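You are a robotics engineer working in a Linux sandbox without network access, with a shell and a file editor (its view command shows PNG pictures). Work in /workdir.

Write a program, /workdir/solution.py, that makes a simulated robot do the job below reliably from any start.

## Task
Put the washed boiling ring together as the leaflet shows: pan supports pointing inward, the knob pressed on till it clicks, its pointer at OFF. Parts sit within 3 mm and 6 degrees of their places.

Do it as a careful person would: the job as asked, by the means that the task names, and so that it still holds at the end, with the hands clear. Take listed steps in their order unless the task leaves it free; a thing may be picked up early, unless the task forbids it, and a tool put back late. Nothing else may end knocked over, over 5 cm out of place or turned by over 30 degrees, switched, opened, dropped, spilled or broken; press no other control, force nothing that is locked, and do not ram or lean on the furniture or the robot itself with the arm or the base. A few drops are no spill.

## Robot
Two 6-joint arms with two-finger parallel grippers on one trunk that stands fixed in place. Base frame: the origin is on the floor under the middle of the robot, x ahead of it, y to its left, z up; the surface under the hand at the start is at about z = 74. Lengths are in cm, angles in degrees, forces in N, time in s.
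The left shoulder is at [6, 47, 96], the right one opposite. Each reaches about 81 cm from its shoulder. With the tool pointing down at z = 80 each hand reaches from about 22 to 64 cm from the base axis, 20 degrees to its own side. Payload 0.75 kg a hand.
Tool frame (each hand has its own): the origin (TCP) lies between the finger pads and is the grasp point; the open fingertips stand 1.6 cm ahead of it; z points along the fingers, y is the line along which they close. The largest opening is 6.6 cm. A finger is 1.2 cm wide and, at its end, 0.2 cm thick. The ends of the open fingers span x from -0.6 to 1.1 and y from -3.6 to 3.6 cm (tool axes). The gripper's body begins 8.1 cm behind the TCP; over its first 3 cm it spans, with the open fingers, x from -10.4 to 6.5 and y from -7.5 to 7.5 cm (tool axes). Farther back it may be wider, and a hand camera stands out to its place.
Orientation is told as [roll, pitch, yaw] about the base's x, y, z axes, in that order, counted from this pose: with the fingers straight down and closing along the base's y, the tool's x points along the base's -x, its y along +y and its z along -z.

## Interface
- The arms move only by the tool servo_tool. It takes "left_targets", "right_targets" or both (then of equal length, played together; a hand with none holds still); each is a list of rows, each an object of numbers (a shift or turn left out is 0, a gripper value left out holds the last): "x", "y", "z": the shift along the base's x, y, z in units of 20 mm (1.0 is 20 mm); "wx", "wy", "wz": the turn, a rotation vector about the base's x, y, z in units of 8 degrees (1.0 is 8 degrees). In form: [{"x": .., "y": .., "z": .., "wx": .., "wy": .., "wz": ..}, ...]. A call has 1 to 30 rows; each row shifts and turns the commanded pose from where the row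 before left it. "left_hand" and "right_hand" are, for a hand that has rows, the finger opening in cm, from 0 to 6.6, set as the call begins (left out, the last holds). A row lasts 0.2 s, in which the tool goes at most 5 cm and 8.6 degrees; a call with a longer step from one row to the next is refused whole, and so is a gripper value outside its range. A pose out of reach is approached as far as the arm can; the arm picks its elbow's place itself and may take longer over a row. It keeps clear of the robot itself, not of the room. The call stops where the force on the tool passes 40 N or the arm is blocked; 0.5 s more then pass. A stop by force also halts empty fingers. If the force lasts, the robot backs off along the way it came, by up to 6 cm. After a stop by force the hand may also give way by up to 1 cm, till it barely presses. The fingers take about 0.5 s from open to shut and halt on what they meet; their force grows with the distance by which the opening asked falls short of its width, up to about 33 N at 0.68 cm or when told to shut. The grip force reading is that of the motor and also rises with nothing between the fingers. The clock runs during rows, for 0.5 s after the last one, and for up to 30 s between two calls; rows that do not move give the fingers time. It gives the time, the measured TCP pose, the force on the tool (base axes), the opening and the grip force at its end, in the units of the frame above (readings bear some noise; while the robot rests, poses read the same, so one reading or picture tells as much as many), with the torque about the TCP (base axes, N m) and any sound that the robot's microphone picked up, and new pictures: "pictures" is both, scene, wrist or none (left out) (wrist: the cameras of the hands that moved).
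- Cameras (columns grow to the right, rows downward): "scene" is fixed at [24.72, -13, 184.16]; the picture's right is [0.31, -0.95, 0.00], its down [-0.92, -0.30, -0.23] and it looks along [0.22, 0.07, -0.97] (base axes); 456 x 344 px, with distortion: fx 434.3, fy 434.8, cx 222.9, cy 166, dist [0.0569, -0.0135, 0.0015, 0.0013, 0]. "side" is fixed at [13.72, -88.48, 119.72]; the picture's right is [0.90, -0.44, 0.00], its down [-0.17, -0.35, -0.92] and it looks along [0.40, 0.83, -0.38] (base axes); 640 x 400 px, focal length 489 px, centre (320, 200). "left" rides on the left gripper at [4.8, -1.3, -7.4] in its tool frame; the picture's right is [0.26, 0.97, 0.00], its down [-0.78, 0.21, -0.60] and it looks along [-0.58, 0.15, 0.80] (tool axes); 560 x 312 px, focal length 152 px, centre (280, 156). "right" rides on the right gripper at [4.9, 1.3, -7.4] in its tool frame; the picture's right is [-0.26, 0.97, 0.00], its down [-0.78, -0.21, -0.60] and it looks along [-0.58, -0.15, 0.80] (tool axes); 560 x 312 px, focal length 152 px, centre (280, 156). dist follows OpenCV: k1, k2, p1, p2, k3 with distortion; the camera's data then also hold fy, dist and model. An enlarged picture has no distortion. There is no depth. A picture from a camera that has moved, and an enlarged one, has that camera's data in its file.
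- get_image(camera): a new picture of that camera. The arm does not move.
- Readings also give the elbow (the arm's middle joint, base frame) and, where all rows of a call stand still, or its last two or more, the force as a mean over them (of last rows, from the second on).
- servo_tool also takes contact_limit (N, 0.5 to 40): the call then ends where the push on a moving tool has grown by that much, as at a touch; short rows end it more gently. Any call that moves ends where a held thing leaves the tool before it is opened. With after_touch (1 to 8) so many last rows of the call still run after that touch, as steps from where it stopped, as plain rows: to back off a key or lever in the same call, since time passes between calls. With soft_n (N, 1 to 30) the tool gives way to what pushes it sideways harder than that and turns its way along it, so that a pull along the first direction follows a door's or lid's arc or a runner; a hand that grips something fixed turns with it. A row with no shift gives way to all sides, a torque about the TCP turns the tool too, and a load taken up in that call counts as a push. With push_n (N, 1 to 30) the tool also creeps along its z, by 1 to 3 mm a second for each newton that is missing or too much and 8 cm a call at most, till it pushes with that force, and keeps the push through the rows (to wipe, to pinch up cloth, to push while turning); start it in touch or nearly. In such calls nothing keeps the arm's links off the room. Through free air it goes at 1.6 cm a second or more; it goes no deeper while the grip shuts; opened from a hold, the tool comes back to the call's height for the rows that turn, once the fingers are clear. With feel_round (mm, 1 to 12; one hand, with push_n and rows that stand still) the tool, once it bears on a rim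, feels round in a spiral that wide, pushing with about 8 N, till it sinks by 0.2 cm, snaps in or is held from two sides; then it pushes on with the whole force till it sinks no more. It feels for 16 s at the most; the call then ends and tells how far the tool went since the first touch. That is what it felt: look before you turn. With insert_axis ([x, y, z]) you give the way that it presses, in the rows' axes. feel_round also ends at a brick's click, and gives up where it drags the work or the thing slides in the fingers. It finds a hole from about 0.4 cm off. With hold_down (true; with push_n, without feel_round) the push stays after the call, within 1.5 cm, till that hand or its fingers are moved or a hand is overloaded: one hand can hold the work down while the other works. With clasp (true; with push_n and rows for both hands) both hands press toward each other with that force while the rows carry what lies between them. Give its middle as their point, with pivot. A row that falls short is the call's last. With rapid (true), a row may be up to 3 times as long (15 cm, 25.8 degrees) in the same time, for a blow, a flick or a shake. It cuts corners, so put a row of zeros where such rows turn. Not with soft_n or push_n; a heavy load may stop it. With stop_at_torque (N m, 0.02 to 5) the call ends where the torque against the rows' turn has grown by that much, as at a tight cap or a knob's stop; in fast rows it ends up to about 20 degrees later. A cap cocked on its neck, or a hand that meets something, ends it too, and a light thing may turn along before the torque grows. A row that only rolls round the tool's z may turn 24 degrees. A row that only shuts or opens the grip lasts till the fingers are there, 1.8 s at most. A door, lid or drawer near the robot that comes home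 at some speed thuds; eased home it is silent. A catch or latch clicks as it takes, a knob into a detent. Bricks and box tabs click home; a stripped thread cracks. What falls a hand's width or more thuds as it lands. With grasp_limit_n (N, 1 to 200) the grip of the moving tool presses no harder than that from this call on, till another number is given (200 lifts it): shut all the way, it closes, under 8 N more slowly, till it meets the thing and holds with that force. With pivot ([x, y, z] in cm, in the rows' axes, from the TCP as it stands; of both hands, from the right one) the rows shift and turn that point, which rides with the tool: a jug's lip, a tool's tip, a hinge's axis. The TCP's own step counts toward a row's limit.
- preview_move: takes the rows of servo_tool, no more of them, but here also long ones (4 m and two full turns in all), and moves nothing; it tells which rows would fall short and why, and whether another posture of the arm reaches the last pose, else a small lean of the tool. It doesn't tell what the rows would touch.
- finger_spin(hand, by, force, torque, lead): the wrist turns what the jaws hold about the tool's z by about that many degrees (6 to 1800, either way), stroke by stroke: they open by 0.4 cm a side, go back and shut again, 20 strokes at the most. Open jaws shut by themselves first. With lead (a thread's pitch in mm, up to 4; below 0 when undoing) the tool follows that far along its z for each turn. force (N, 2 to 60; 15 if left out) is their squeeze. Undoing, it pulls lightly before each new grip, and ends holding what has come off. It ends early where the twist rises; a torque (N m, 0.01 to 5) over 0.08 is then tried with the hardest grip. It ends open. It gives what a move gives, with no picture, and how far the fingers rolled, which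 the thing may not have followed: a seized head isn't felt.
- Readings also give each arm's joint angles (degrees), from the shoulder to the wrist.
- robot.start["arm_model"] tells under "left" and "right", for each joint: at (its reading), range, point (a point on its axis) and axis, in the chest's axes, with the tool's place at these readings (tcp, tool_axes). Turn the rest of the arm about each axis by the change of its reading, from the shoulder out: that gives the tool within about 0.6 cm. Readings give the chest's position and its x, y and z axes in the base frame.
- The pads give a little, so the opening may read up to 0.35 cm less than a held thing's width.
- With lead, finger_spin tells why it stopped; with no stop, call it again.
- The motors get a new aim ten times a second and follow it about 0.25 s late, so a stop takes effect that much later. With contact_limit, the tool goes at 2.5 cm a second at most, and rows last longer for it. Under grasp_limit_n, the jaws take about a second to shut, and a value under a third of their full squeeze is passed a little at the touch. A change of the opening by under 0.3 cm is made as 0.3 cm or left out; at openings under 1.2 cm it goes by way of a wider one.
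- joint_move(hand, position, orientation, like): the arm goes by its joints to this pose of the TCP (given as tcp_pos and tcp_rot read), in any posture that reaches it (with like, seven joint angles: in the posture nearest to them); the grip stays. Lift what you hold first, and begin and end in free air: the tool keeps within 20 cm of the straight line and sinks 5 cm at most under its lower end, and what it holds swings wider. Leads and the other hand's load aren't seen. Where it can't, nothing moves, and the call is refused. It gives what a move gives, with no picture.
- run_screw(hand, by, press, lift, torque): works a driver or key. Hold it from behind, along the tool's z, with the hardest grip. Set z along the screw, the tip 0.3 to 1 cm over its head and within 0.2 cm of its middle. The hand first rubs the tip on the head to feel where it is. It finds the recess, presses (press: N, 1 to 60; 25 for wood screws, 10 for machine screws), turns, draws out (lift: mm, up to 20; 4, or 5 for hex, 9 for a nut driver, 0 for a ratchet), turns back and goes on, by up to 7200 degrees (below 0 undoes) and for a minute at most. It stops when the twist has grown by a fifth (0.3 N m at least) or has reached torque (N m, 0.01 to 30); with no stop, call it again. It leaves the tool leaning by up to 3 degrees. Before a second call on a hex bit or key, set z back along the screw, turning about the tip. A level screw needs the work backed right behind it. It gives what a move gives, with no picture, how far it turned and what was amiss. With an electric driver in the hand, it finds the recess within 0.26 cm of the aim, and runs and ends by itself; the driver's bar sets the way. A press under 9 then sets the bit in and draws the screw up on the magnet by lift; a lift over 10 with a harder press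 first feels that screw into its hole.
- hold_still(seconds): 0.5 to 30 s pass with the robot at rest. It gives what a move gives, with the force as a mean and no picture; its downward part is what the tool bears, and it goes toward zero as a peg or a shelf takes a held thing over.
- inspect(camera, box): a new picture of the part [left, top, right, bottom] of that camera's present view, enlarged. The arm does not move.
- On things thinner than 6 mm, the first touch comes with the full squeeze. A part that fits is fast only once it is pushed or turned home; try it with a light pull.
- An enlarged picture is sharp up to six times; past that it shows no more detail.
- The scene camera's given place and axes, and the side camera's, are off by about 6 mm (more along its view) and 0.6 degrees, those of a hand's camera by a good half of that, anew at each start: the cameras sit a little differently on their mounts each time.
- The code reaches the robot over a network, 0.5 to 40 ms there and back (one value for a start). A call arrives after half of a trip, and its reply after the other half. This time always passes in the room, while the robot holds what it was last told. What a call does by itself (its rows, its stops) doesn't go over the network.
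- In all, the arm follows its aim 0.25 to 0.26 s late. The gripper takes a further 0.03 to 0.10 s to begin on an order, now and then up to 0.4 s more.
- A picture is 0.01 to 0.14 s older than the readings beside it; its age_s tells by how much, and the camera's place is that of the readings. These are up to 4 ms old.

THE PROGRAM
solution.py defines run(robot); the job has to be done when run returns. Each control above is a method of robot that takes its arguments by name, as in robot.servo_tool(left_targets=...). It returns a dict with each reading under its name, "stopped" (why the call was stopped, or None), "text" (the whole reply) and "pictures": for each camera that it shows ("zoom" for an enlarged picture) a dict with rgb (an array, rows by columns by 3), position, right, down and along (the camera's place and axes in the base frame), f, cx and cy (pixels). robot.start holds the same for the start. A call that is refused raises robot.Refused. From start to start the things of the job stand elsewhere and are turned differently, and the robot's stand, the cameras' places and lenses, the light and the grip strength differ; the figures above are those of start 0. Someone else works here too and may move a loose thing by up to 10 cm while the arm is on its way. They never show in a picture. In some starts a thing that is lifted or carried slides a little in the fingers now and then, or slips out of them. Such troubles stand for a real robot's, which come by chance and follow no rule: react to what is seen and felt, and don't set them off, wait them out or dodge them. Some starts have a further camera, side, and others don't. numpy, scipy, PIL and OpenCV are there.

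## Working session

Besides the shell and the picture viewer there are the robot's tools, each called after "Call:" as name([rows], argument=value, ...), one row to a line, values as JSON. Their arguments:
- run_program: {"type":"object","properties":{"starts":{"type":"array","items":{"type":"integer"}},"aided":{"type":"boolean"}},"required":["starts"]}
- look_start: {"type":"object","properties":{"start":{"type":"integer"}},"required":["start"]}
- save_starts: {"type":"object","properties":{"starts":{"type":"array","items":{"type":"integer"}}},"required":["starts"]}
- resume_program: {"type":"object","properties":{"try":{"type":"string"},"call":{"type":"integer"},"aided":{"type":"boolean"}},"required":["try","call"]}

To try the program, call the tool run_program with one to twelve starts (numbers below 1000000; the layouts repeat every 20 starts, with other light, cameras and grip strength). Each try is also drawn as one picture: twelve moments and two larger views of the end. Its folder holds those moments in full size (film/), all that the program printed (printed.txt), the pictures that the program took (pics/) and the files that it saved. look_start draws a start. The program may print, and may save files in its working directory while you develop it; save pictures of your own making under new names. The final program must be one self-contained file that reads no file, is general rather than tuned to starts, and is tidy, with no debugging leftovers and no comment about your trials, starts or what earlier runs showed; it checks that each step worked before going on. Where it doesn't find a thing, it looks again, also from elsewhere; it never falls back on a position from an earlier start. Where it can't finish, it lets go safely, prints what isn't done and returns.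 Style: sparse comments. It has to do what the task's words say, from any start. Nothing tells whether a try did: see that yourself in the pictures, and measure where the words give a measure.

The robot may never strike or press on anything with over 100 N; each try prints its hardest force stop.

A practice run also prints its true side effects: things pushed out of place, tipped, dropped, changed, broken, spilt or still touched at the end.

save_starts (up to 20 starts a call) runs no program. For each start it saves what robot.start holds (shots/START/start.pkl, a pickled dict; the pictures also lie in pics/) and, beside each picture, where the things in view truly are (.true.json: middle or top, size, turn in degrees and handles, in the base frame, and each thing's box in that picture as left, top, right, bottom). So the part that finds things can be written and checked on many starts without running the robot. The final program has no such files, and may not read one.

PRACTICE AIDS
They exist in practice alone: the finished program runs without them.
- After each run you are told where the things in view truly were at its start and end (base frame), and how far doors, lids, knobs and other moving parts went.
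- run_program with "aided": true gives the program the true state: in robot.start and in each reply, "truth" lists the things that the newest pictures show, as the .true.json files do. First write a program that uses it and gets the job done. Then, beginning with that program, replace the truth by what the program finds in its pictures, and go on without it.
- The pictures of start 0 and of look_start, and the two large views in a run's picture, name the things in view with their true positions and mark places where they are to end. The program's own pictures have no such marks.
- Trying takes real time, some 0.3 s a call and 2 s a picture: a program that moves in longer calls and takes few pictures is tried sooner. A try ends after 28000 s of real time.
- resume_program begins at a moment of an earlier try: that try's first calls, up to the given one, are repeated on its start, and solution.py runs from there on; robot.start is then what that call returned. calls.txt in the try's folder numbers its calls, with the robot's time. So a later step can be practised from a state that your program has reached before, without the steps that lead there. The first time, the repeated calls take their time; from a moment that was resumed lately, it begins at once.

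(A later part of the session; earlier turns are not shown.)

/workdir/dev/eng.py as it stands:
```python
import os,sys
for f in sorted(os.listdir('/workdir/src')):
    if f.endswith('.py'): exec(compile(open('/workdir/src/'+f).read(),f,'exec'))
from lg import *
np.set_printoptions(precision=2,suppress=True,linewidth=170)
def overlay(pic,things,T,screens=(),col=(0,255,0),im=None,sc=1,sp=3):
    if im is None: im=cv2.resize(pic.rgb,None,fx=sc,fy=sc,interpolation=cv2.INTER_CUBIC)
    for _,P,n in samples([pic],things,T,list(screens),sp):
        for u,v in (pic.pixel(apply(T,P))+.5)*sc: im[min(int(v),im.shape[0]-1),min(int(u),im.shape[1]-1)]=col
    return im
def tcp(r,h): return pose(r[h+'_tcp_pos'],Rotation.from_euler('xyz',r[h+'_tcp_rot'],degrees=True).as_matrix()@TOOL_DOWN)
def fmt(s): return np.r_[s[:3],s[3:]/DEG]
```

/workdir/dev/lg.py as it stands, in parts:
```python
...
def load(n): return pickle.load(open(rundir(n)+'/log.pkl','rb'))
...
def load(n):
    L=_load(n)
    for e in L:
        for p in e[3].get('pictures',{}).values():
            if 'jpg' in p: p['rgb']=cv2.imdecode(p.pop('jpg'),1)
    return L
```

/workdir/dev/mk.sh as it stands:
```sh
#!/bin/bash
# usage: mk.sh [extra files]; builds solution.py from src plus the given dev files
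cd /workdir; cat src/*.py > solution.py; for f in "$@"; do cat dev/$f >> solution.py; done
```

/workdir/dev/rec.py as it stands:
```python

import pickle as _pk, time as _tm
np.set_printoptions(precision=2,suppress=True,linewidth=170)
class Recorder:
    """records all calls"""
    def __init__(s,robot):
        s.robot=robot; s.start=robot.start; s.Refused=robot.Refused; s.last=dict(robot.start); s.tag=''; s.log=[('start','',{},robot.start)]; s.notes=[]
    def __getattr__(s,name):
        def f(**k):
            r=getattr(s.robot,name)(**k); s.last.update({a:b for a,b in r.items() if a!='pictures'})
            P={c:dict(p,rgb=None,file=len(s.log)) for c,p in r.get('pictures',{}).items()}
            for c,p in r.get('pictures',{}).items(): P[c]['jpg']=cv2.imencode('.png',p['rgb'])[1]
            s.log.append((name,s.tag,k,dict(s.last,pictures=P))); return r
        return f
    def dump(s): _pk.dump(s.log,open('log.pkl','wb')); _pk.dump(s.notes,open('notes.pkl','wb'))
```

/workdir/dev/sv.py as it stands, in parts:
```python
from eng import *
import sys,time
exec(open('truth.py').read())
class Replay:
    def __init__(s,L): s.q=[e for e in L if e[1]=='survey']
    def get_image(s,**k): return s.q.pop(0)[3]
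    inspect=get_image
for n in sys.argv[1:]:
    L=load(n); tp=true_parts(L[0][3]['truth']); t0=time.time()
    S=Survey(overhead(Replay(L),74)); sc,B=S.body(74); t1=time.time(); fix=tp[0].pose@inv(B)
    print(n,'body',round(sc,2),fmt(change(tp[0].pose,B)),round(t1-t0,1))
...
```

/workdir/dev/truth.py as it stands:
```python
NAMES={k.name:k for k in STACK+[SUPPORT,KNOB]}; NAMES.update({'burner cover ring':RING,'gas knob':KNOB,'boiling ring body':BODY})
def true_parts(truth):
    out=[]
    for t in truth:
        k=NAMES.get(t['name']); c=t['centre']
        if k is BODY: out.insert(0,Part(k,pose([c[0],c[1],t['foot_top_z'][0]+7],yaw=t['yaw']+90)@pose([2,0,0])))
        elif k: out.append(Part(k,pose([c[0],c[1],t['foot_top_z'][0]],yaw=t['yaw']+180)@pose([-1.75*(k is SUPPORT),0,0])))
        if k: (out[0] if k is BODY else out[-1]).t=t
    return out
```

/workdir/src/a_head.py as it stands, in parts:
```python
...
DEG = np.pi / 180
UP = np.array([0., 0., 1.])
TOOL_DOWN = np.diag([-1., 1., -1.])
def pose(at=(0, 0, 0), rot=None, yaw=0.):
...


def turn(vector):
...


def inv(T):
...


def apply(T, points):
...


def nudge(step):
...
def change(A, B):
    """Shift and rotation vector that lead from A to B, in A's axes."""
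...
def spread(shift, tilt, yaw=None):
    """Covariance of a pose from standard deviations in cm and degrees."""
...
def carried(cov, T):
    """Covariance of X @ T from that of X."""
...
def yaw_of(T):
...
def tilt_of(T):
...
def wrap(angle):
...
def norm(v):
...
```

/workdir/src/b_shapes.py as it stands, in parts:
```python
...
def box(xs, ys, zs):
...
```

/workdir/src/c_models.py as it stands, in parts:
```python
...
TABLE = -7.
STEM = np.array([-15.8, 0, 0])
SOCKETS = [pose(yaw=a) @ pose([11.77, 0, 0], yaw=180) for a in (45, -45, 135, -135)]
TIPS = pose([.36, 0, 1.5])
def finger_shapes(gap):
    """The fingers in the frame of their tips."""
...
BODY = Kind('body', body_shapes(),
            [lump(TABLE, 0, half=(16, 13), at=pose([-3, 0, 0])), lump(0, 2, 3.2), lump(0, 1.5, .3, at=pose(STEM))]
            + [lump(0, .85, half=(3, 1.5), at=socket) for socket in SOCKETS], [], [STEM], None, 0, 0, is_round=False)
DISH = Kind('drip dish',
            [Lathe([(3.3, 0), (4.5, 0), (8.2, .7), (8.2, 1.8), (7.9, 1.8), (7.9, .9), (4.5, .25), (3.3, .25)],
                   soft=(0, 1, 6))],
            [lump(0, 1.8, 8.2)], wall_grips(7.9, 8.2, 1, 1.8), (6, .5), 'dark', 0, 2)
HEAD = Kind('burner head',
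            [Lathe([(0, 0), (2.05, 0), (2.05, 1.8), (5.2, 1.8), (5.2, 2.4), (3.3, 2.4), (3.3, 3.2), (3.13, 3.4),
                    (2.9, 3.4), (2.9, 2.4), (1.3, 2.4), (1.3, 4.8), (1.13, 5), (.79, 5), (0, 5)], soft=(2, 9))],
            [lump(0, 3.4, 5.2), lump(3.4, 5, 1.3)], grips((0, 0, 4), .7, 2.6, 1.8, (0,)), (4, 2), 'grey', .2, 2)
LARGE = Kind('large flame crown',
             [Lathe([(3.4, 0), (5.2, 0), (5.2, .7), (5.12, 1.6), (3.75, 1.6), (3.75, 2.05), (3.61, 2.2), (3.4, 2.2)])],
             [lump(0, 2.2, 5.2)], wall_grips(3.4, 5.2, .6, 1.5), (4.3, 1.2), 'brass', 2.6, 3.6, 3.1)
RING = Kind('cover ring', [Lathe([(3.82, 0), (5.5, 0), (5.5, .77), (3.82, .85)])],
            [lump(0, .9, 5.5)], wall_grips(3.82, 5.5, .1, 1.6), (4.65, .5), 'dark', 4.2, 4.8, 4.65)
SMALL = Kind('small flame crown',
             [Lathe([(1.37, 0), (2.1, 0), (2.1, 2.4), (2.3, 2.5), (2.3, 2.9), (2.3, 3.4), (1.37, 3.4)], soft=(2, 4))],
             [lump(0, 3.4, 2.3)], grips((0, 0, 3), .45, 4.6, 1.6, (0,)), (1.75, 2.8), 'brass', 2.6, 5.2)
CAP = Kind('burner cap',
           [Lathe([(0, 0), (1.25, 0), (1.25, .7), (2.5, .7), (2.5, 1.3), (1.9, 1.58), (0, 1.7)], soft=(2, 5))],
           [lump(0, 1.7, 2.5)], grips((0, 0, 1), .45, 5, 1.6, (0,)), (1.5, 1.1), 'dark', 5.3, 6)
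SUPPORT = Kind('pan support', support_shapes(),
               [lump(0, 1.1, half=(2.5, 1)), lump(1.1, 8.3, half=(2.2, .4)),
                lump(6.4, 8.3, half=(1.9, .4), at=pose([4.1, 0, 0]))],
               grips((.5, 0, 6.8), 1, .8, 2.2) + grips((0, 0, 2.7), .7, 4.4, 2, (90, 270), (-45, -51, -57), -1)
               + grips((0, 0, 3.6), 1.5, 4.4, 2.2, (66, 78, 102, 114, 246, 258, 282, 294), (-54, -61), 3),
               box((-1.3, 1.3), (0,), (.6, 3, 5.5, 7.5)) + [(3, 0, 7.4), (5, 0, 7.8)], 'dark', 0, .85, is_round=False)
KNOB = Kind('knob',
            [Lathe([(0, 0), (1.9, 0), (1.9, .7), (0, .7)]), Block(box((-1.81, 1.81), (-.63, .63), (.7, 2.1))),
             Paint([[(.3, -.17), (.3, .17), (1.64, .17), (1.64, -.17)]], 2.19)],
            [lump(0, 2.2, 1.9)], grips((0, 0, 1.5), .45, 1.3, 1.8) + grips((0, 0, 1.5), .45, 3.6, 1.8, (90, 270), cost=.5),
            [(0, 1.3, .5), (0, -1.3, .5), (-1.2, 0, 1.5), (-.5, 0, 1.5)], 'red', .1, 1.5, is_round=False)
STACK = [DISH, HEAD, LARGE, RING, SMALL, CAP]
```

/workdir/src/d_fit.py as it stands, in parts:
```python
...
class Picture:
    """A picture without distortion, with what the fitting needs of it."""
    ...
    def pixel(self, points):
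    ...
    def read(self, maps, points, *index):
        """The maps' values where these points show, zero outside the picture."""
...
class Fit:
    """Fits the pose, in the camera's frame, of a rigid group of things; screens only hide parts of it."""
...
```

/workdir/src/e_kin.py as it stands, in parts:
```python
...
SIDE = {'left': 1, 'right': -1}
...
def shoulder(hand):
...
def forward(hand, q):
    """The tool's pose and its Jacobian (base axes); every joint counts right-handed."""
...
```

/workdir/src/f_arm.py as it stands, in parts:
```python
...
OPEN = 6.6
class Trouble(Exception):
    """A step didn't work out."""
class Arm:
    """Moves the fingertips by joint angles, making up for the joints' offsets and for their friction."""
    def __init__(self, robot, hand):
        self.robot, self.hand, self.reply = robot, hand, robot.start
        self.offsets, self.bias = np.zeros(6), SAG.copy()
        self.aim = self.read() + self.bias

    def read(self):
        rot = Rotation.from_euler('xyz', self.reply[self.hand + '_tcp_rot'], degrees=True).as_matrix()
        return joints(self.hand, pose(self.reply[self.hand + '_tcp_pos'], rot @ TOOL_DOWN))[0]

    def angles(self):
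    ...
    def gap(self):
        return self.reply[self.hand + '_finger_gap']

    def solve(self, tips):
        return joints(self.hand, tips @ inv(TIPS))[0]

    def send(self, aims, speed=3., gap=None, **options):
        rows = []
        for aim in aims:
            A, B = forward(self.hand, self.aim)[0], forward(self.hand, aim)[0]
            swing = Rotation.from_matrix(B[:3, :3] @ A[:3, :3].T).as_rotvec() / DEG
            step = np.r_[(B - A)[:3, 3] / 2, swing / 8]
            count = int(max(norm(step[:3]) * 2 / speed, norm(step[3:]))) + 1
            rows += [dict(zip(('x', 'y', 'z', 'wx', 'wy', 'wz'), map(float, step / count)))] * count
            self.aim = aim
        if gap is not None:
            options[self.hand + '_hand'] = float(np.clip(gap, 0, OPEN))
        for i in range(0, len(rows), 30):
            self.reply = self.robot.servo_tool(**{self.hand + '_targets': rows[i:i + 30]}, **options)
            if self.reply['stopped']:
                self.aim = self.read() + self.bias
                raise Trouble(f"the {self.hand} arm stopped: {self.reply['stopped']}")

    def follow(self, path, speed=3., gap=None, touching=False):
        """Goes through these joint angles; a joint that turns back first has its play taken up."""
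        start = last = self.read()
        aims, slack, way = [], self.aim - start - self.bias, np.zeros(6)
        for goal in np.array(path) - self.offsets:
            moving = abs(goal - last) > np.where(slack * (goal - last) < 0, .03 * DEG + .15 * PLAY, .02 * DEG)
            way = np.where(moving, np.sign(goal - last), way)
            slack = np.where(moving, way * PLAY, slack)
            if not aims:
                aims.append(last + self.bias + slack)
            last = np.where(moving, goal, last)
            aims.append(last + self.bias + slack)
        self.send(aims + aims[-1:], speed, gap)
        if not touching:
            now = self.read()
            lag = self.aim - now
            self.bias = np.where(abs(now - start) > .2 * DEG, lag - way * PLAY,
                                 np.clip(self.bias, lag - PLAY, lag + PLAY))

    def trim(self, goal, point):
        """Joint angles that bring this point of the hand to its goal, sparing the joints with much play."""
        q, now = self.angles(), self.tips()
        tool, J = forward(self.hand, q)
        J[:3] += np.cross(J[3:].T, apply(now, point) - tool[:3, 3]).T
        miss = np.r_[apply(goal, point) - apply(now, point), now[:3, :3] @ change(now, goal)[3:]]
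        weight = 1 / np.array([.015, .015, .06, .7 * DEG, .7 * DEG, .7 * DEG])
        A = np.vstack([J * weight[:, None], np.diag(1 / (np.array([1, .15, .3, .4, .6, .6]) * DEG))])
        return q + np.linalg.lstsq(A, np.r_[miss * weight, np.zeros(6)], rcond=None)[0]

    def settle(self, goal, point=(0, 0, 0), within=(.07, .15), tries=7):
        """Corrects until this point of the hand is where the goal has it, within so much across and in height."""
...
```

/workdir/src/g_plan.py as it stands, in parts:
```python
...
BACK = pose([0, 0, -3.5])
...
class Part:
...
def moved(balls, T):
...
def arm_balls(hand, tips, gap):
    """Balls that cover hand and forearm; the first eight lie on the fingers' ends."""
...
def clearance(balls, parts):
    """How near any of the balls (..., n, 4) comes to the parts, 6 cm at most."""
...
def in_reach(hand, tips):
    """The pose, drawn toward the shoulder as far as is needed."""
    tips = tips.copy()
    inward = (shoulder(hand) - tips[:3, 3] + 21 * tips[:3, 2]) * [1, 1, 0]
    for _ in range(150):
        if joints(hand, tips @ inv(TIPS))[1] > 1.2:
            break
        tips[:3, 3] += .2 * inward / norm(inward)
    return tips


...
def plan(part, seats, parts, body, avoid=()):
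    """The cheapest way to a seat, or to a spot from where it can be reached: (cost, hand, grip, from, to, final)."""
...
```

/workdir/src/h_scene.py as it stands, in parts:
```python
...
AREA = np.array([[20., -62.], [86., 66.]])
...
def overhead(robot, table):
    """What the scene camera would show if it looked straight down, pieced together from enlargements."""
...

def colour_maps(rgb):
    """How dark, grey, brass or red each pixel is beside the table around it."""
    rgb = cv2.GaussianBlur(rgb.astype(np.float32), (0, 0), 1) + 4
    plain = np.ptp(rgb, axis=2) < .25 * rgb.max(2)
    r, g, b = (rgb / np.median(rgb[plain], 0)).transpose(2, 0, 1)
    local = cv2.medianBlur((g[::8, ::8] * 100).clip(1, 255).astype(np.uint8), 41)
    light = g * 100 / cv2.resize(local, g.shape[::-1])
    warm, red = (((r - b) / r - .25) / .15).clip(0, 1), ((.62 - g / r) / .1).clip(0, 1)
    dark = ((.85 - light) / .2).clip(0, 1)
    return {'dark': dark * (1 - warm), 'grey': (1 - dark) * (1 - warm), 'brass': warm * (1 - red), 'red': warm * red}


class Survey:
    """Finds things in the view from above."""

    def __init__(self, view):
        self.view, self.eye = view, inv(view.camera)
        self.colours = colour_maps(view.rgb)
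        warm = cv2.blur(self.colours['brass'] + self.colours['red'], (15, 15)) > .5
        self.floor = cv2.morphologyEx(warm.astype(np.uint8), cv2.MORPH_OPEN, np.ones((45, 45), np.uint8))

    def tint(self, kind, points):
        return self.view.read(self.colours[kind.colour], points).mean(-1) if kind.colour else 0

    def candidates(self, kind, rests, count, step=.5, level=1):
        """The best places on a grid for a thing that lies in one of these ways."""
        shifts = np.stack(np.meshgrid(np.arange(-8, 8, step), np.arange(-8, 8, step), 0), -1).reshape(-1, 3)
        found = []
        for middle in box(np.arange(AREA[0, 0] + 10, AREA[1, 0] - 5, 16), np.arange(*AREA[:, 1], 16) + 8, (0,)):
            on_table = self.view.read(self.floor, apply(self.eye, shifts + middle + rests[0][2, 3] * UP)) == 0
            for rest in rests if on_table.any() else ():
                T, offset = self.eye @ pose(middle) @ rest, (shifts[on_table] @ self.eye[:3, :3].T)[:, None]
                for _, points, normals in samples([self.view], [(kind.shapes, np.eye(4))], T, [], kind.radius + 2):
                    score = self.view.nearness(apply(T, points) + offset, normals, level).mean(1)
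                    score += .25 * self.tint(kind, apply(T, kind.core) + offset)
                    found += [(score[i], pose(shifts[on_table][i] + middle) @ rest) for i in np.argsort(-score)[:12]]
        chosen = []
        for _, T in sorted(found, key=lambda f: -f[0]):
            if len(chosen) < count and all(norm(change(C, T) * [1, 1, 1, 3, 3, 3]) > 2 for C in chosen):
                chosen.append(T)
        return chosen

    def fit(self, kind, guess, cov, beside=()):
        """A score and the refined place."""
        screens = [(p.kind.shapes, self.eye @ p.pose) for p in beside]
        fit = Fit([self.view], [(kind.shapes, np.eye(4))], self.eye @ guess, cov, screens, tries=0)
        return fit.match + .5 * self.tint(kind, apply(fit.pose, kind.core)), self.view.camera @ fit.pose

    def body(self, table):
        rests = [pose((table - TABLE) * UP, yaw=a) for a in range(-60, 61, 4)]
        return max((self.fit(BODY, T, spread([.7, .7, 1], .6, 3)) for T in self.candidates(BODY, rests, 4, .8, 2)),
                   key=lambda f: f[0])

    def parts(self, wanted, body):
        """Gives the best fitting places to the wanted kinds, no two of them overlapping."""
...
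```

View /workdir/v/a.png

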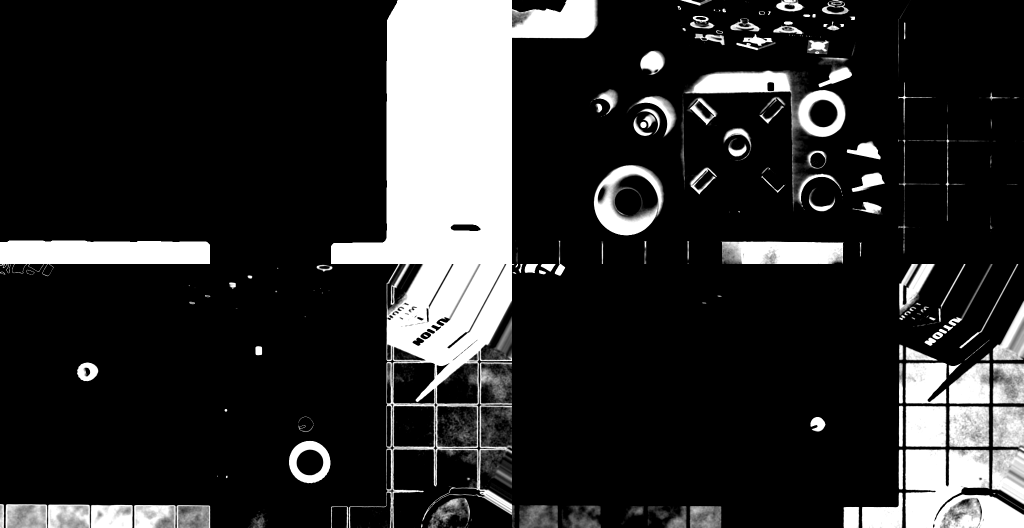

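```bash
cd /workdir; python - <<'E'
s=open('/workdir/src/h_scene.py').read()
a=s.index('def colour_maps'); b=s.index('    def tint(self')
s=s[:a]+'''class Survey:
    """Finds things in the view from above."""

    def __init__(self, view):
        self.view, self.eye = view, inv(view.camera)
        rgb = cv2.GaussianBlur(view.rgb.astype(np.float32), (0, 0), 1) + 4
        r, g, b = (rgb / np.median(rgb[np.ptp(rgb, axis=2) < .25 * rgb.max(2)], 0)).transpose(2, 0, 1)
        warm, red = (((r - b) / r - .25) / .15).clip(0, 1), ((.62 - g / r) / .1).clip(0, 1)
        self.floor = cv2.morphologyEx((cv2.blur(warm, (15, 15)) > .5).astype(np.uint8), cv2.MORPH_OPEN,
                                      np.ones((45, 45), np.uint8))
        top = np.where((self.floor == 0) & (g > .55), g, 1)
        local = cv2.medianBlur((top[::8, ::8] * 100).clip(1, 255).astype(np.uint8), 31)
        dark = ((.85 - g * 100 / cv2.resize(local, g.shape[::-1])) / .2).clip(0, 1)
        self.colours = {'dark': dark * (1 - warm), 'grey': (1 - dark) * (1 - warm),
                        'brass': warm * (1 - red), 'red': warm * red}

'''+s[b:]
s=s.replace('''        return fit.match + .5 * self.tint(kind, apply(fit.pose, kind.core)), self.view.camera @ fit.pose
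''','''        score = fit.match + .5 * self.tint(kind, apply(fit.pose, kind.core))
        if kind.colour not in (None, 'grey'):
            shape = np.zeros(self.floor.shape, np.uint8)
            outline = self.view.pixel(apply(fit.pose, kind.balls[:, :3])).astype(np.int32)
            cv2.fillConvexPoly(shape, cv2.convexHull(outline), 1)
            halo = cv2.dilate(shape, np.ones((25, 25), np.uint8)) > cv2.dilate(shape, np.ones((11, 11), np.uint8))
            score -= .6 * self.colours[kind.colour][halo].sum() / (halo.sum() + 1)
        return score, self.view.camera @ fit.pose
''')
open('/workdir/src/h_scene.py','w').write(s)
E
cd dev; export OMP_NUM_THREADS=1 OPENBLAS_NUM_THREADS=1; (python sv.py 014_start{0,1,2,3,4} > /tmp/a.txt 2>&1 & python sv.py 014_start{5,6,7,8,9} > /tmp/b.txt 2>&1; wait); cat /tmp/a.txt /tmp/b.txt
```

```text
014_start0 body 0.91 [-0.14 -1.57 -0.87 -0.59 -0.43  0.42] 9.7
    pan 1.35/0.94 0.6 0° | pan 1.29/0.94 0.5 0° | pan 1.24/0.94 0.5 -1° | pan 1.30/0.94 0.6 -0° | dri 1.16/0.54 0.1 | bur 1.41/0.85 0.1 | lar 1.41/0.84 0.4 | cov 1.34/0.82 0.3 | sma 1.43/0.76 0.1 | bur 1.44/0.88 0.3 | kno 1.39/0.00 0.2 -0° 9.4
014_start1 body 0.95 [ 0.75 -1.48 -1.99 -0.22  0.9  -0.11] 8.6
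    pan 1.31/1.15 0.4 0° | pan 1.31/1.15 0.4 -0° | pan 1.35/1.15 0.4 -0° | pan 1.39/1.15 0.3 -1° | dri 1.05/0.56 0.0 | bur 1.42/1.49 0.2 | lar 1.36/0.69 0.3 | cov 1.32/0.80 0.3 | sma 1.38/0.74 0.3 | bur 1.27/0.95 0.4 | kno 1.40/0.00 0.3 -3° 8.5
014_start2 body 0.9 [ 0.88  0.5  -0.03 -0.14 -0.34  0.29] 9.8
    pan 1.41/0.96 0.3 1° | pan 1.40/0.96 0.3 -0° | pan 1.27/0.96 0.2 0° | pan 1.28/0.96 0.3 -0° | dri 1.26/0.51 0.2 | bur 1.29/0.88 0.2 | lar 1.40/0.69 0.3 | cov 1.30/0.76 0.2 | sma 1.47/0.69 0.1 | bur 1.36/1.05 0.2 | kno 1.37/0.00 0.1 -0° 9.7
014_start3 body 0.89 [ 0.97 -1.48 -0.78 -0.35 -0.4  -0.78] 10.2
    pan 1.29/0.99 0.4 1° | pan 1.37/0.99 0.3 1° | pan 1.27/0.99 0.3 0° | pan 1.34/0.99 0.5 0° | dri 1.18/0.48 0.5 | bur 1.30/0.87 0.2 | lar 1.42/0.70 0.3 | cov 1.40/0.73 0.2 | sma 1.47/0.73 0.2 | bur 1.44/1.03 0.1 | kno 1.38/0.00 0.2 -2° 8.8
014_start4 body 0.93 [ 0.89 -0.12 -0.22 -0.4  -0.37 -1.23] 10.4
    pan 1.42/0.78 0.4 0° | pan 1.40/0.78 0.3 0° | pan 1.17/0.78 0.3 1° | pan 1.31/0.78 0.3 0° | dri 1.25/0.51 0.5 | bur 1.32/1.44 0.4 | lar 1.38/0.74 0.3 | cov 1.40/0.85 0.2 | sma 1.46/0.78 0.6 | bur 1.43/1.01 0.5 | kno 1.44/0.00 0.1 1° 9.0
014_start5 body 0.91 [ 0.02 -0.06 -1.72  0.32 -0.44  0.39] 9.5
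    pan 1.39/0.91 0.4 -1° | pan 1.35/0.91 0.4 -1° | pan 1.26/0.91 0.4 0° | pan 1.42/0.91 0.4 -1° | dri 1.19/0.54 0.3 | bur 1.44/0.92 0.2 | lar 1.39/0.80 0.4 | cov 1.42/0.80 0.3 | sma 1.45/0.68 0.2 | bur 1.38/1.00 0.4 | kno 1.45/0.92 0.3 -1° 8.5
014_start6 body 0.92 [-1.22 -0.26 -1.27 -0.16 -0.14 -0.1 ] 9.8
    pan 1.36/0.82 0.5 -0° | pan 1.31/0.82 0.5 -0° | pan 1.26/0.82 0.4 0° | pan 1.29/0.82 0.3 1° | dri 1.28/0.52 0.3 | bur 1.32/0.99 0.2 | lar 1.38/0.75 0.3 | cov 1.43/0.86 0.2 | sma 1.44/0.66 0.3 | bur 1.44/1.07 0.2 | kno 1.35/0.88 0.3 -0° 9.6
014_start7 body 0.89 [-0.57  0.69 -1.32  0.02  0.87 -0.02] 9.4
    pan 1.36/1.12 0.2 -0° | pan 1.41/1.12 0.1 1° | pan 1.27/1.12 0.2 0° | pan 1.35/1.12 0.1 -0° | dri 1.13/0.55 0.2 | bur 1.24/0.91 0.1 | lar 1.43/0.68 0.1 | cov 1.31/0.82 0.1 | sma 1.43/0.72 0.0 | bur 1.43/1.02 0.1 | kno 1.49/0.64 0.0 1° 8.7
014_start8 body 0.89 [-1.04  0.96 -0.33 -0.08  0.22  0.27] 10.0
    pan 1.35/0.93 0.3 -0° | pan 1.29/0.93 0.3 1° | pan 1.34/0.93 0.3 -0° | pan 1.34/0.93 0.3 1° | dri 1.20/0.55 0.4 | bur 1.27/0.93 0.4 | lar 1.42/0.70 0.1 | cov 1.33/0.74 0.1 | sma 1.46/0.67 0.5 | bur 1.44/0.94 0.6 | kno 1.44/0.98 0.2 1° 8.7
014_start9 body 0.9 [ 0.51 -1.47 -1.12 -0.3  -0.51 -0.18] 9.2
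    pan 1.29/0.85 0.5 1° | pan 1.25/0.85 0.5 1° | pan 1.27/0.85 0.4 -0° | pan 1.35/0.85 0.5 1° | dri 1.19/0.59 0.4 | bur 1.45/1.10 0.2 | lar 1.40/0.81 0.3 | cov 1.39/0.87 0.2 | sma 1.43/0.69 0.3 | bur 1.47/0.99 0.3 | kno 1.48/0.00 0.3 1° 8.6
```

```bash
cd /workdir; python - <<'E'
s=open('/workdir/src/h_scene.py').read()
s=s.replace('''    def candidates(self, kind, rests, count, step=.5, level=1):
        """The best places on a grid for a thing that lies in one of these ways."""
        shifts = np.stack(np.meshgrid(np.arange(-8, 8, step), np.arange(-8, 8, step), 0), -1).reshape(-1, 3)
        found = []
        for middle in box(np.arange(AREA[0, 0] + 10, AREA[1, 0] - 5, 16), np.arange(*AREA[:, 1], 16) + 8, (0,)):
''','''    def candidates(self, kind, rests, count, block=16, level=1):
        """The best places on a grid for a thing that lies in one of these ways."""
        steps = np.arange(-block / 2, block / 2, .1 + .4 * level)
        shifts = np.stack(np.meshgrid(steps, steps, 0), -1).reshape(-1, 3)
        found = []
        for middle in box(*(np.arange(a, b - 4, block) + block / 2 for a, b in AREA.T), (0,)):
''').replace("self.candidates(BODY, rests, 4, .8, 2)","self.candidates(BODY, rests, 4, 64, 2)")
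open('/workdir/src/h_scene.py','w').write(s)
s=open('/workdir/src/f_arm.py').read()
s=s.replace('''        self.aim = self.read() + self.bias

    def read(self):''','''        self.aim = self.read() + self.bias
        self.mount = inv(self.tips()) @ self.picture().camera
        self.opening, self.load, self.held = OPEN, None, None

    def read(self):''')
s=s.replace('''    def solve(self, tips):''','''    def camera(self):
        return self.tips() @ self.mount

    def picture(self):
        return Picture(self.robot.get_image(camera=self.hand)['pictures'][self.hand])

    def look(self, *groups):
        """The hand's view, with an enlargement of each group of points."""
        self.reply = self.robot.hold_still(seconds=.5)
        whole = self.picture()
        pictures = [whole]
        for points in groups:
            uv = whole.pixel(apply(inv(self.camera()), points)).clip(0, whole.size)
            span = whole.size * np.clip(((np.ptp(uv, axis=0) + 24) / whole.size).max(), .25, .62)
            corner = ((uv.min(0) + uv.max(0) - span) / 2).clip(0, whole.size - span)
            frame = [int(a) for a in np.r_[corner, corner + span]]
            pictures.append(Picture(self.robot.inspect(camera=self.hand, box=frame)['pictures']['zoom']))
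        return pictures

    def fingers(self):
        return finger_shapes(self.gap()), inv(self.mount)

    def solve(self, tips):''')
s=s.replace('''            options[self.hand + '_hand'] = float(np.clip(gap, 0, OPEN))
''','''            options[self.hand + '_hand'] = self.opening = float(gap)
''')
s=s.replace('''    def trim(self''','''    def line(self, goal, speed=2., touching=False):
        """Goes straight to the goal, as far as the reach allows."""
        start = self.tips()
        step = change(start, goal)
        count = int(max(norm(step[:3]) / 1.5, norm(step[3:]) / (5 * DEG))) + 1
        self.follow([self.solve(in_reach(self.hand, start @ nudge(step * (i + 1) / count))) for i in range(count)],
                    speed, touching=touching)

    def grip(self, gap):
        self.send([self.aim] * 4, gap=gap)

    def trim(self''')
open('/workdir/src/f_arm.py','w').write(s)
s=open('/workdir/src/g_plan.py').read()
s=s.replace("[1] > 1.2:\n            break\n        tips[:3, 3] += .2 * inward","[1] > .8:\n            break\n        tips[:3, 3] += .2 * inward")
open('/workdir/src/g_plan.py','w').write(s)
E
cat > src/i_job.py <<'E'


# ---------------------------------------------------------------- the job

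OFFSET_SPREAD = np.array([1.2, .5, .5, 3, 2, 3]) * DEG
BODY_SPREAD = np.array([1.5, 1.5, .5, DEG])
ALONE = np.eye(4)


def corners(part, place=None):
    return apply(part.pose if place is None else place, part.kind.balls[:, :3])


class Job:
    def __init__(self, robot):
        self.robot = robot
        self.arms = {hand: Arm(robot, hand) for hand in SIDE}
        self.cov = np.diag(np.r_[OFFSET_SPREAD, OFFSET_SPREAD, BODY_SPREAD] ** 2)
        self.body, self.parts, self.ready = None, [], set()

    def table(self):
        return self.body.pose[2, 3] + TABLE

    def seated(self):
        return [p for p in self.parts if p.seat is not None]

    # ---- seeing

    def screens(self, arm, without):
        """All else that may stand in the hand camera's way."""
        eye = inv(arm.camera())
        things = [(p.kind.shapes, inv(arm.mount) @ arm.held if p is arm.load else eye @ p.pose)
                  for p in self.parts if p not in without]
        return [arm.fingers()] + [(shapes, T) for shapes, T in things if norm(T[:3, 3]) < 45]

    def see_body(self, arm, pictures):
        """Fits the body with what is on it; this also corrects the joints' offsets and the body's place."""
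        index = np.r_[np.arange(6) + 6 * (arm.hand == 'right'), 12:16]

        def predict(d):
            camera = forward(arm.hand, arm.angles() + d[:6])[0] @ TIPS @ arm.mount
            return inv(camera) @ self.body.pose @ pose(d[6:9], yaw=d[9] / DEG)

        guess, H = predict(np.zeros(10)), np.zeros((6, 16))
        H[:, index] = np.transpose([change(guess, predict(d)) / 1e-4 for d in np.eye(10) * 1e-4])
        self.cov[index, index] += np.r_[[.05 * DEG] * 6, .02, .02, .005, .05 * DEG] ** 2
        cov = H @ self.cov @ H.T + carried(spread(.1, .25), inv(arm.tips()) @ self.body.pose)
        group = self.seated()
        fit = Fit(pictures, [(p.kind.shapes, p.seat) for p in group], guess, cov, self.screens(arm, group))
        if fit.match < .5 or fit.count < 40:
            raise Trouble('the body is not where it was')
        gain = self.cov @ H.T @ np.linalg.inv(cov)
        d = (gain @ change(guess, fit.pose))
        self.cov -= gain @ (cov - fit.cov) @ gain.T
        for i, each in enumerate(self.arms.values()):
            each.offsets = each.offsets + d[6 * i:6 * i + 6]
        self.body.pose = self.body.pose @ pose(d[12:15], yaw=d[15] / DEG)
        for part in group:
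            part.pose = self.body.pose @ part.seat
        return arm.camera() @ fit.pose

    def see_part(self, arm, pictures, part, place, shift, tilt, yaw):
        cov = spread(shift, tilt, .01 if part.kind.is_round else yaw)
        cov += carried(spread(.1, .3), inv(arm.tips()) @ place)
        fit = Fit(pictures, [(part.kind.shapes, ALONE)], inv(arm.camera()) @ place, cov, self.screens(arm, [part]))
        if fit.match < .5 or fit.count < 15:
            raise Trouble(f'the {part.kind.name} is not where it was')
        return arm.camera() @ fit.pose

    def see_load(self, arm, pictures, shift=.3, tilt=4):
        cov = carried(spread([shift, .1, shift], [tilt / 2, tilt], tilt / 2), arm.held)
        fit = Fit(pictures, [(arm.load.kind.shapes, ALONE)], inv(arm.mount) @ arm.held, cov, [arm.fingers()])
        if fit.match < .45 or fit.count < 15:
            raise Trouble(f'the {arm.load.kind.name} is not in the hand as it was')
        held = arm.mount @ fit.pose
        arm.held = held @ pose(yaw=-yaw_of(inv(arm.held) @ held) if arm.load.kind.is_round else 0)

    def calibrate(self, arm):
        """Looks at the body from three sides, and finds the fingertips in these pictures."""
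        toward = self.body.pose[:3, 3] - shoulder(arm.hand)
        bearing, views = np.arctan2(toward[1], toward[0]) / DEG, []
        for swing, lean, roll, back in ((0, 12, 0, 10), (25, 30, 30, 8), (-25, 25, -30, 6)):
            T = (pose(self.body.pose[:3, 3] + 13 * UP, yaw=bearing + swing)
                 @ pose([-back, 0, 0], turn([0, -lean * DEG, 0]) @ turn(UP * roll * DEG) @ TOOL_DOWN))
            self.travel(arm, in_reach(arm.hand, T), OPEN)
            pictures = arm.look(apply(arm.tips(), box((-1, 1), (-4, 4), (-3, 0))))
            fingers = inv(arm.mount)
            views.append(change(fingers, Fit(pictures, [(finger_shapes(OPEN), ALONE)], fingers,
                                             carried(spread([.25, .25, .45], .3), fingers)).pose))
            self.see_body(arm, pictures[:1])
        arm.mount = inv(inv(arm.mount) @ nudge(np.median(views, 0)))
        self.cov[:12, :12] += np.diag(np.r_[OFFSET_SPREAD, OFFSET_SPREAD] ** 2) / 25
        self.see_body(arm, pictures)
        self.ready.add(arm.hand)

    def survey(self):
        for arm in self.arms.values():
            self.park(arm)
        survey = Survey(overhead(self.robot, 74.))
        score, place = survey.body(74.)
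        seen = Part(BODY, place)
        self.body = Part(BODY, pose([*place[:2, 3], 81.], yaw=yaw_of(place)))
        self.body.seat = ALONE
        found = survey.parts(STACK + [SUPPORT] * 4 + [KNOB], seen)
        self.parts = [self.body]
        for arm in self.arms.values():
            self.calibrate(arm)
            self.park(arm)
        for part in found:
            T = self.body.pose @ inv(place) @ part.pose
            self.parts.append(Part(part.kind, pose([*T[:2, 3], self.table()], yaw=yaw_of(T))))

    # ---- moving

    def travel(self, arm, goal, gap=None):
        """Goes up, then across to a place above the goal, high enough to clear everything."""
        others = [p for p in self.parts if p is not arm.load]
        table = self.table() if self.body else 74.

        def balls(tips):
            hand = arm_balls(arm.hand, tips, OPEN)
            return np.concatenate([hand, moved(arm.load.kind.balls, tips @ arm.held)], -2) if arm.load else hand

        def lowest(tips):
            return (balls(tips) @ [0, 0, 1, -1]).min() - table

        for level in np.arange(11, 32, 1.5):
            ends = [in_reach(arm.hand, pose(max(0, level - lowest(T)) * UP) @ T) for T in (arm.tips(), goal)]
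            a, b = (arm.solve(T) for T in ends)
            path = np.linspace(a, b, int(abs(b - a).max() / DEG / 3) + 2)
            tips = np.array([forward(arm.hand, q)[0] @ TIPS for q in path])
            if clearance(balls(tips), others).min() > 2.5 and lowest(tips) > 10:
                break
        if norm(change(arm.tips(), ends[0])) > .3:
            arm.line(ends[0])
        arm.follow(path[1:], 2. if arm.load else 4., gap)

    def park(self, arm):
        goal = pose([20, 50 * SIDE[arm.hand], 106], TOOL_DOWN)
        if norm(change(arm.tips(), goal)) > 6:
            self.travel(arm, goal)

    def take(self, arm, part, grip, place):
        self.travel(arm, place @ grip.tips @ BACK, grip.gap)
        place = self.see_part(arm, arm.look(corners(part)), part, place, [.8, .8, .15], .5, 5)
        arm.line(place @ grip.tips @ BACK)
        place = self.see_part(arm, arm.look(corners(part, place)), part, place, [.25, .25, .15], .5, 2)
        part.pose, part.seat = place, None
        goal = place @ grip.tips
        arm.line(goal @ pose([0, 0, -1.8]), 1.)
        arm.settle(goal @ pose([0, 0, -1.8]), within=(.15, .3), tries=3)
        arm.line(pose(.15 * UP) @ goal, .7)
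        arm.settle(goal, within=(.12, .15), tries=4)
        arm.grip(0)
        arm.load, arm.held = part, inv(arm.tips()) @ place
        arm.held[1, 3] -= apply(arm.held, grip.tips[:3, 3])[1]
        arm.line(pose(3 * UP) @ arm.tips(), .7)
        self.see_load(arm, arm.look(corners(part, arm.tips() @ arm.held)))

    def sight(self, arm, seat, shift, tilt):
        """Looks at load and body; gives the seat's place."""
        goal = self.body.pose @ seat
        pictures = arm.look(np.vstack([corners(arm.load, arm.tips() @ arm.held), corners(arm.load, goal)]))
        self.see_load(arm, pictures, shift, tilt)
        return self.see_body(arm, pictures) @ seat

    def seat(self, arm, grip, seat):
        part, kind = arm.load, arm.load.kind

        def tips(height):
            return goal @ pose((height - kind.seat) * UP) @ inv(arm.held)

        goal = self.body.pose @ seat
        self.travel(arm, tips(kind.entry + 2))
        goal = self.sight(arm, seat, .3, 4)
        arm.line(tips(kind.entry + 1.6))
        goal = self.sight(arm, seat, .15, 2)
        arm.settle(tips(kind.entry + .6), arm.held[:3, 3], (.08, .2))
        goal = self.sight(arm, seat, .08, 1)
        arm.settle(tips(kind.entry + .4), arm.held[:3, 3], (.06, .2))
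        arm.line(tips(kind.loose - .1), .4, touching=True)
        goal = self.sight(arm, seat, .15, 2)
        if kind is KNOB:
            arm.line(tips(kind.seat - 1), .3, touching=True)
            goal = self.sight(arm, seat, .15, 2)
        self.release(arm, grip)
        pictures = arm.look(corners(part, goal))
        body = self.see_body(arm, pictures)
        part.pose = self.see_part(arm, pictures, part, body @ seat, [.2, .2, .3], 2, 3)
        part.seat = inv(body) @ part.pose

    def release(self, arm, grip):
        arm.load.pose = arm.tips() @ arm.held
        arm.grip(grip.gap)
        arm.load = None
        arm.line(pose(.5 * UP) @ arm.tips() @ BACK, .8)

    def lay_down(self, arm, grip, place):
        part = arm.load
        self.travel(arm, pose(2 * UP) @ place @ inv(arm.held))
        arm.line(pose(2 * UP) @ place @ inv(arm.held))
        self.see_load(arm, arm.look(corners(part, arm.tips() @ arm.held)))
        arm.settle(pose(.7 * UP) @ place @ inv(arm.held), arm.held[:3, 3], (.3, .2), 3)
        arm.line(pose(-.15 * UP) @ place @ inv(arm.held), .4, touching=True)
        self.release(arm, grip)
        part.pose = place

    def free_seats(self, kind):
        if kind is SUPPORT:
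            return [S for S in SOCKETS if all(norm((p.seat - S)[:3, 3]) > 2 for p in self.seated())]
        return [pose(STEM + kind.seat * UP, yaw=90) if kind is KNOB else pose(kind.seat * UP)]

    def move_one(self, kind):
        lift = pose((kind.loose - kind.seat) * UP)
        seats = [self.body.pose @ S @ lift for S in self.free_seats(kind)]
        ways = [(plan(p, seats, self.parts, self.body.pose), p) for p in self.parts if p.kind is kind and p.seat is None]
        (cost, hand, grip, start, end, final), part = min(ways, key=lambda way: way[0][0])
        arm = self.arms[hand]
        for other in self.arms.values():
            if other is not arm:
                self.park(other)
        seat = inv(self.body.pose) @ end @ inv(lift)
        self.take(arm, part, grip, start)
        if final:
            self.seat(arm, grip, seat)
        else:
            self.lay_down(arm, grip, end)

    def assemble(self):
        self.survey()
        for kind in STACK + [SUPPORT, KNOB]:
            while any(p.kind is kind and p.seat is None for p in self.parts):
                self.move_one(kind)
        for arm in self.arms.values():
            self.park(arm)
E
cat > dev/dbg.py <<'E'

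# ---- debugging layer
_out=[]
def _v(a,d=2): return '['+' '.join(f'{x:.{d}f}' for x in a)+']'
def _p(*a): print(*a)
_F=Fit.__init__; _fits=[]
def _fit(s,pictures,things,guess,cov,screens=(),tries=3):
    _F(s,pictures,things,guess,cov,screens,tries); _fits.append(s)
    if pictures[0].size[0]<1000:
        nm=lambda sh:next((k.name for k in list(NAMES.values()) if k.shapes is sh),'fingers')
        _R.notes.append(dict(call=len(_R.log)-1,n=len(pictures),things=[(nm(a),b) for a,b in things],screens=[(nm(a),b) for a,b in screens],guess=guess,cov=cov,pose=s.pose,match=s.match,count=s.count,gap=_R.last.get(_hand[0]+'_finger_gap')))
Fit.__init__=_fit
_hand=['left']
def _truth(part,near):
    tp=true_parts(_R.last.get('truth',[])); c=[t for t in tp if t.kind is part.kind]
    if not c or not _B: return ''
    B=[t for t in tp if t.kind is BODY]; B=B[0].pose if B else _B[0]
    mid=lambda k:apply(near,[1.75*(k is SUPPORT),0,{DISH:.9,HEAD:2.5,LARGE:1.1,RING:.43,SMALL:1.7,CAP:.85,SUPPORT:4.15,KNOB:1.1}[k]])
    t=min(c,key=lambda t:norm(apply(inv(B),t.t['centre'])-mid(part.kind))); tc=apply(inv(B),t.t['centre'])
    return f" TRUE c{_v(tc)} err{_v(mid(part.kind)-tc)} tilt {t.t['tilt']}"+('' if part.kind.is_round else f" yaw {wrap(t.t['yaw']+180-yaw_of(B)):.0f}")
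def _desc(T): return f"{_v(T[:3,3])} tilt {tilt_of(T):.1f} yaw {yaw_of(T):.1f}"
def _wrap(cls,name,after=None,before=None):
    f=getattr(cls,name)
    def g(s,*a,**k):
        if before: before(s,*a,**k)
        try: r=f(s,*a,**k)
        except Trouble as e:
            if name.startswith('see'): _p(f'   #{len(_R.log)-1} {name} FAILED m={_fits[-1].match:.2f} n={_fits[-1].count}')
            raise
        if after: after(s,r,*a,**k)
        return r
    setattr(cls,name,g)
def _m(): f=_fits[-1]; return f"#{len(_R.log)-1} m={f.match:.2f} n={f.count} d{_v(change(f.guess,f.pose)*[1,1,1,1/DEG,1/DEG,1/DEG],1)}"
def _sb(s,r,arm,*a,**k):
    _p('   body',_m()); s._seen=r
    if arm.load: T=inv(r)@arm.tips()@arm.held; _p('      load in body',_desc(T),_truth(arm.load,T))
def _sp(s,r,arm,pics,part,*a,**k): T=inv(s.body.pose)@r; _p('   part',_m(),_desc(T),_truth(part,T))
def _sl(s,r,arm,*a,**k): T=arm.tips()@arm.held; _p('   load',_m(),f'gap {arm.gap():.2f} tilt {tilt_of(T):.1f} F',_v(arm.reply[arm.hand+'_force'],0))
_wrap(Job,'see_body',_sb); _wrap(Job,'see_part',_sp); _wrap(Job,'see_load',_sl)
_wrap(Arm,'look',before=lambda s,*a,**k:_hand.__setitem__(0,s.hand))
def _st(s,r,goal,point=(0,0,0),*a,**k): _p(f'   settle {r} #{len(_R.log)-1}',_v(apply(s.tips(),point)-apply(goal,point)))
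_wrap(Arm,'settle',_st)
def _ln(s,r,goal,*a,**k):
    if k.get('touching'): _p(f'   pressed #{len(_R.log)-1}',_v((s.tips()-goal)[:3,3]),'F',_v(s.reply[s.hand+'_force'],0))
_wrap(Arm,'line',_ln)
def _sd(s,r,*a,**k):
    x=[l for l in s.reply['text'].split('\n') if 'sound' in l or 'hear' in l or 'click' in l or 'thud' in l]
    if x: _p('   SOUND',x)
_wrap(Arm,'send',_sd)
_wrap(Job,'take',before=lambda s,arm,part,grip,place:_p(f'TAKE {part.kind.name} {arm.hand} lean {grip.lean} w {grip.width:.1f} at',_desc(place),f"#{len(_R.log)-1} t={_R.last['time']:.0f}"))
_wrap(Job,'seat',before=lambda s,arm,grip,seat:_p(' SEAT',_desc(seat)))
_wrap(Job,'lay_down',before=lambda s,arm,grip,place:_p(' LAY',_desc(place)))
_wrap(Job,'calibrate',lambda s,r,arm:_p('CAL',arm.hand,_v(arm.offsets/DEG),_desc(s.body.pose),'true',_desc(_B[0]) if _B else ''))
def run(robot):
    global _R,_B
    import traceback
    _R=Recorder(robot); _B=[t.pose for t in true_parts(robot.start.get('truth',[])) if t.kind is BODY]
    real=sys.stdout; sys.stdout=open('dbg.txt','w'); t0=_tm.process_time(); msg='done'
    try: _main(_R)
    except Exception: msg=traceback.format_exc(); print(msg)
    finally: sys.stdout.close(); sys.stdout=real; _R.dump()
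    print(msg[-400:],f'cpu {_tm.process_time()-t0:.0f}')
import sys
def _main(R): Job(R).assemble()
E
dev/mk.sh rec.py truth.py dbg.py; python -c "import solution"
```

```text
(no output)
```

Call:
run_program(starts=[0], aided=true)

```text
start 0: the program ran to its end; ended at 692 s after 488 calls; force stops 0; side effects: none; picture: runs/015_start0/film.png
truly, at the start (base frame, cm): boiling ring body middle [44.8, -9.1, 78.5], turned -89.0 degrees; pan support middle [28.4, -41.1, 78.1], turned -100.0 degrees; pan support middle [38.0, -41.7, 78.1], turned -81.0 degrees; pan support middle [47.1, -38.2, 78.1], turned -98.0 degrees; pan support middle [67.6, -39.5, 78.1], turned -84.0 degrees; drip dish middle [37.2, 25.7, 74.9], turned -109.0 degrees; burner head middle [57.1, 15.7, 76.5], turned -91.0 degrees; large flame crown middle [33.5, -29.4, 75.1], turned -89.0 degrees; burner cover ring middle [58.0, -31.0, 74.4], turned -86.0 degrees; small flame crown middle [59.5, 26.3, 75.7], turned -118.0 degrees; burner cap middle [68.3, 26.9, 74.8], turned -84.0 degrees; gas knob middle [47.7, -28.0, 75.1], turned -88.0 degrees
truly, at the end (base frame, cm): boiling ring body middle [44.8, -9.1, 78.5], turned -89.0 degrees; pan support middle [40.9, -16.3, 86.0], turned -132.0 degrees; pan support middle [51.2, -18.7, 82.0], turned -45.0 degrees; pan support middle [39.5, -2.2, 85.1], turned 136.0 degrees; pan support middle [67.6, -39.5, 78.1], turned -84.0 degrees; drip dish middle [46.7, -9.1, 81.9], turned 115.0 degrees; burner head middle [46.8, -9.1, 83.9], turned -160.0 degrees; large flame crown middle [46.9, -9.1, 84.9], turned 43.0 degrees; burner cover ring middle [47.0, -9.1, 85.8], turned -75.0 degrees; small flame crown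 middle [46.9, -9.2, 85.5], turned -176.0 degrees; burner cap middle [46.8, -9.1, 87.4], turned -138.0 degrees; gas knob middle [47.7, -28.0, 75.1], turned -88.0 degrees; boiling ring leaflet middle [80.9, -3.2, 87.3], turned -93.0 degrees
 self.see_part(arm, pictures, part, body @ seat, [.2, .2, .3], 2, 3)
                ~~~~~~~~~~~~~^^^^^^^^^^^^^^^^^^^^^^^^^^^^^^^^^^^^^^^^^^^^^^^^^^^^^^
  File "solution.py", line 1171, in g
    try: r=f(s,*a,**k)
           ~^^^^^^^^^^
  File "solution.py", line 953, in see_part
    raise Trouble(f'the {part.kind.name} is not where it was')
<run_path>.Trouble: the pan support is not where it was
 cpu 56
```

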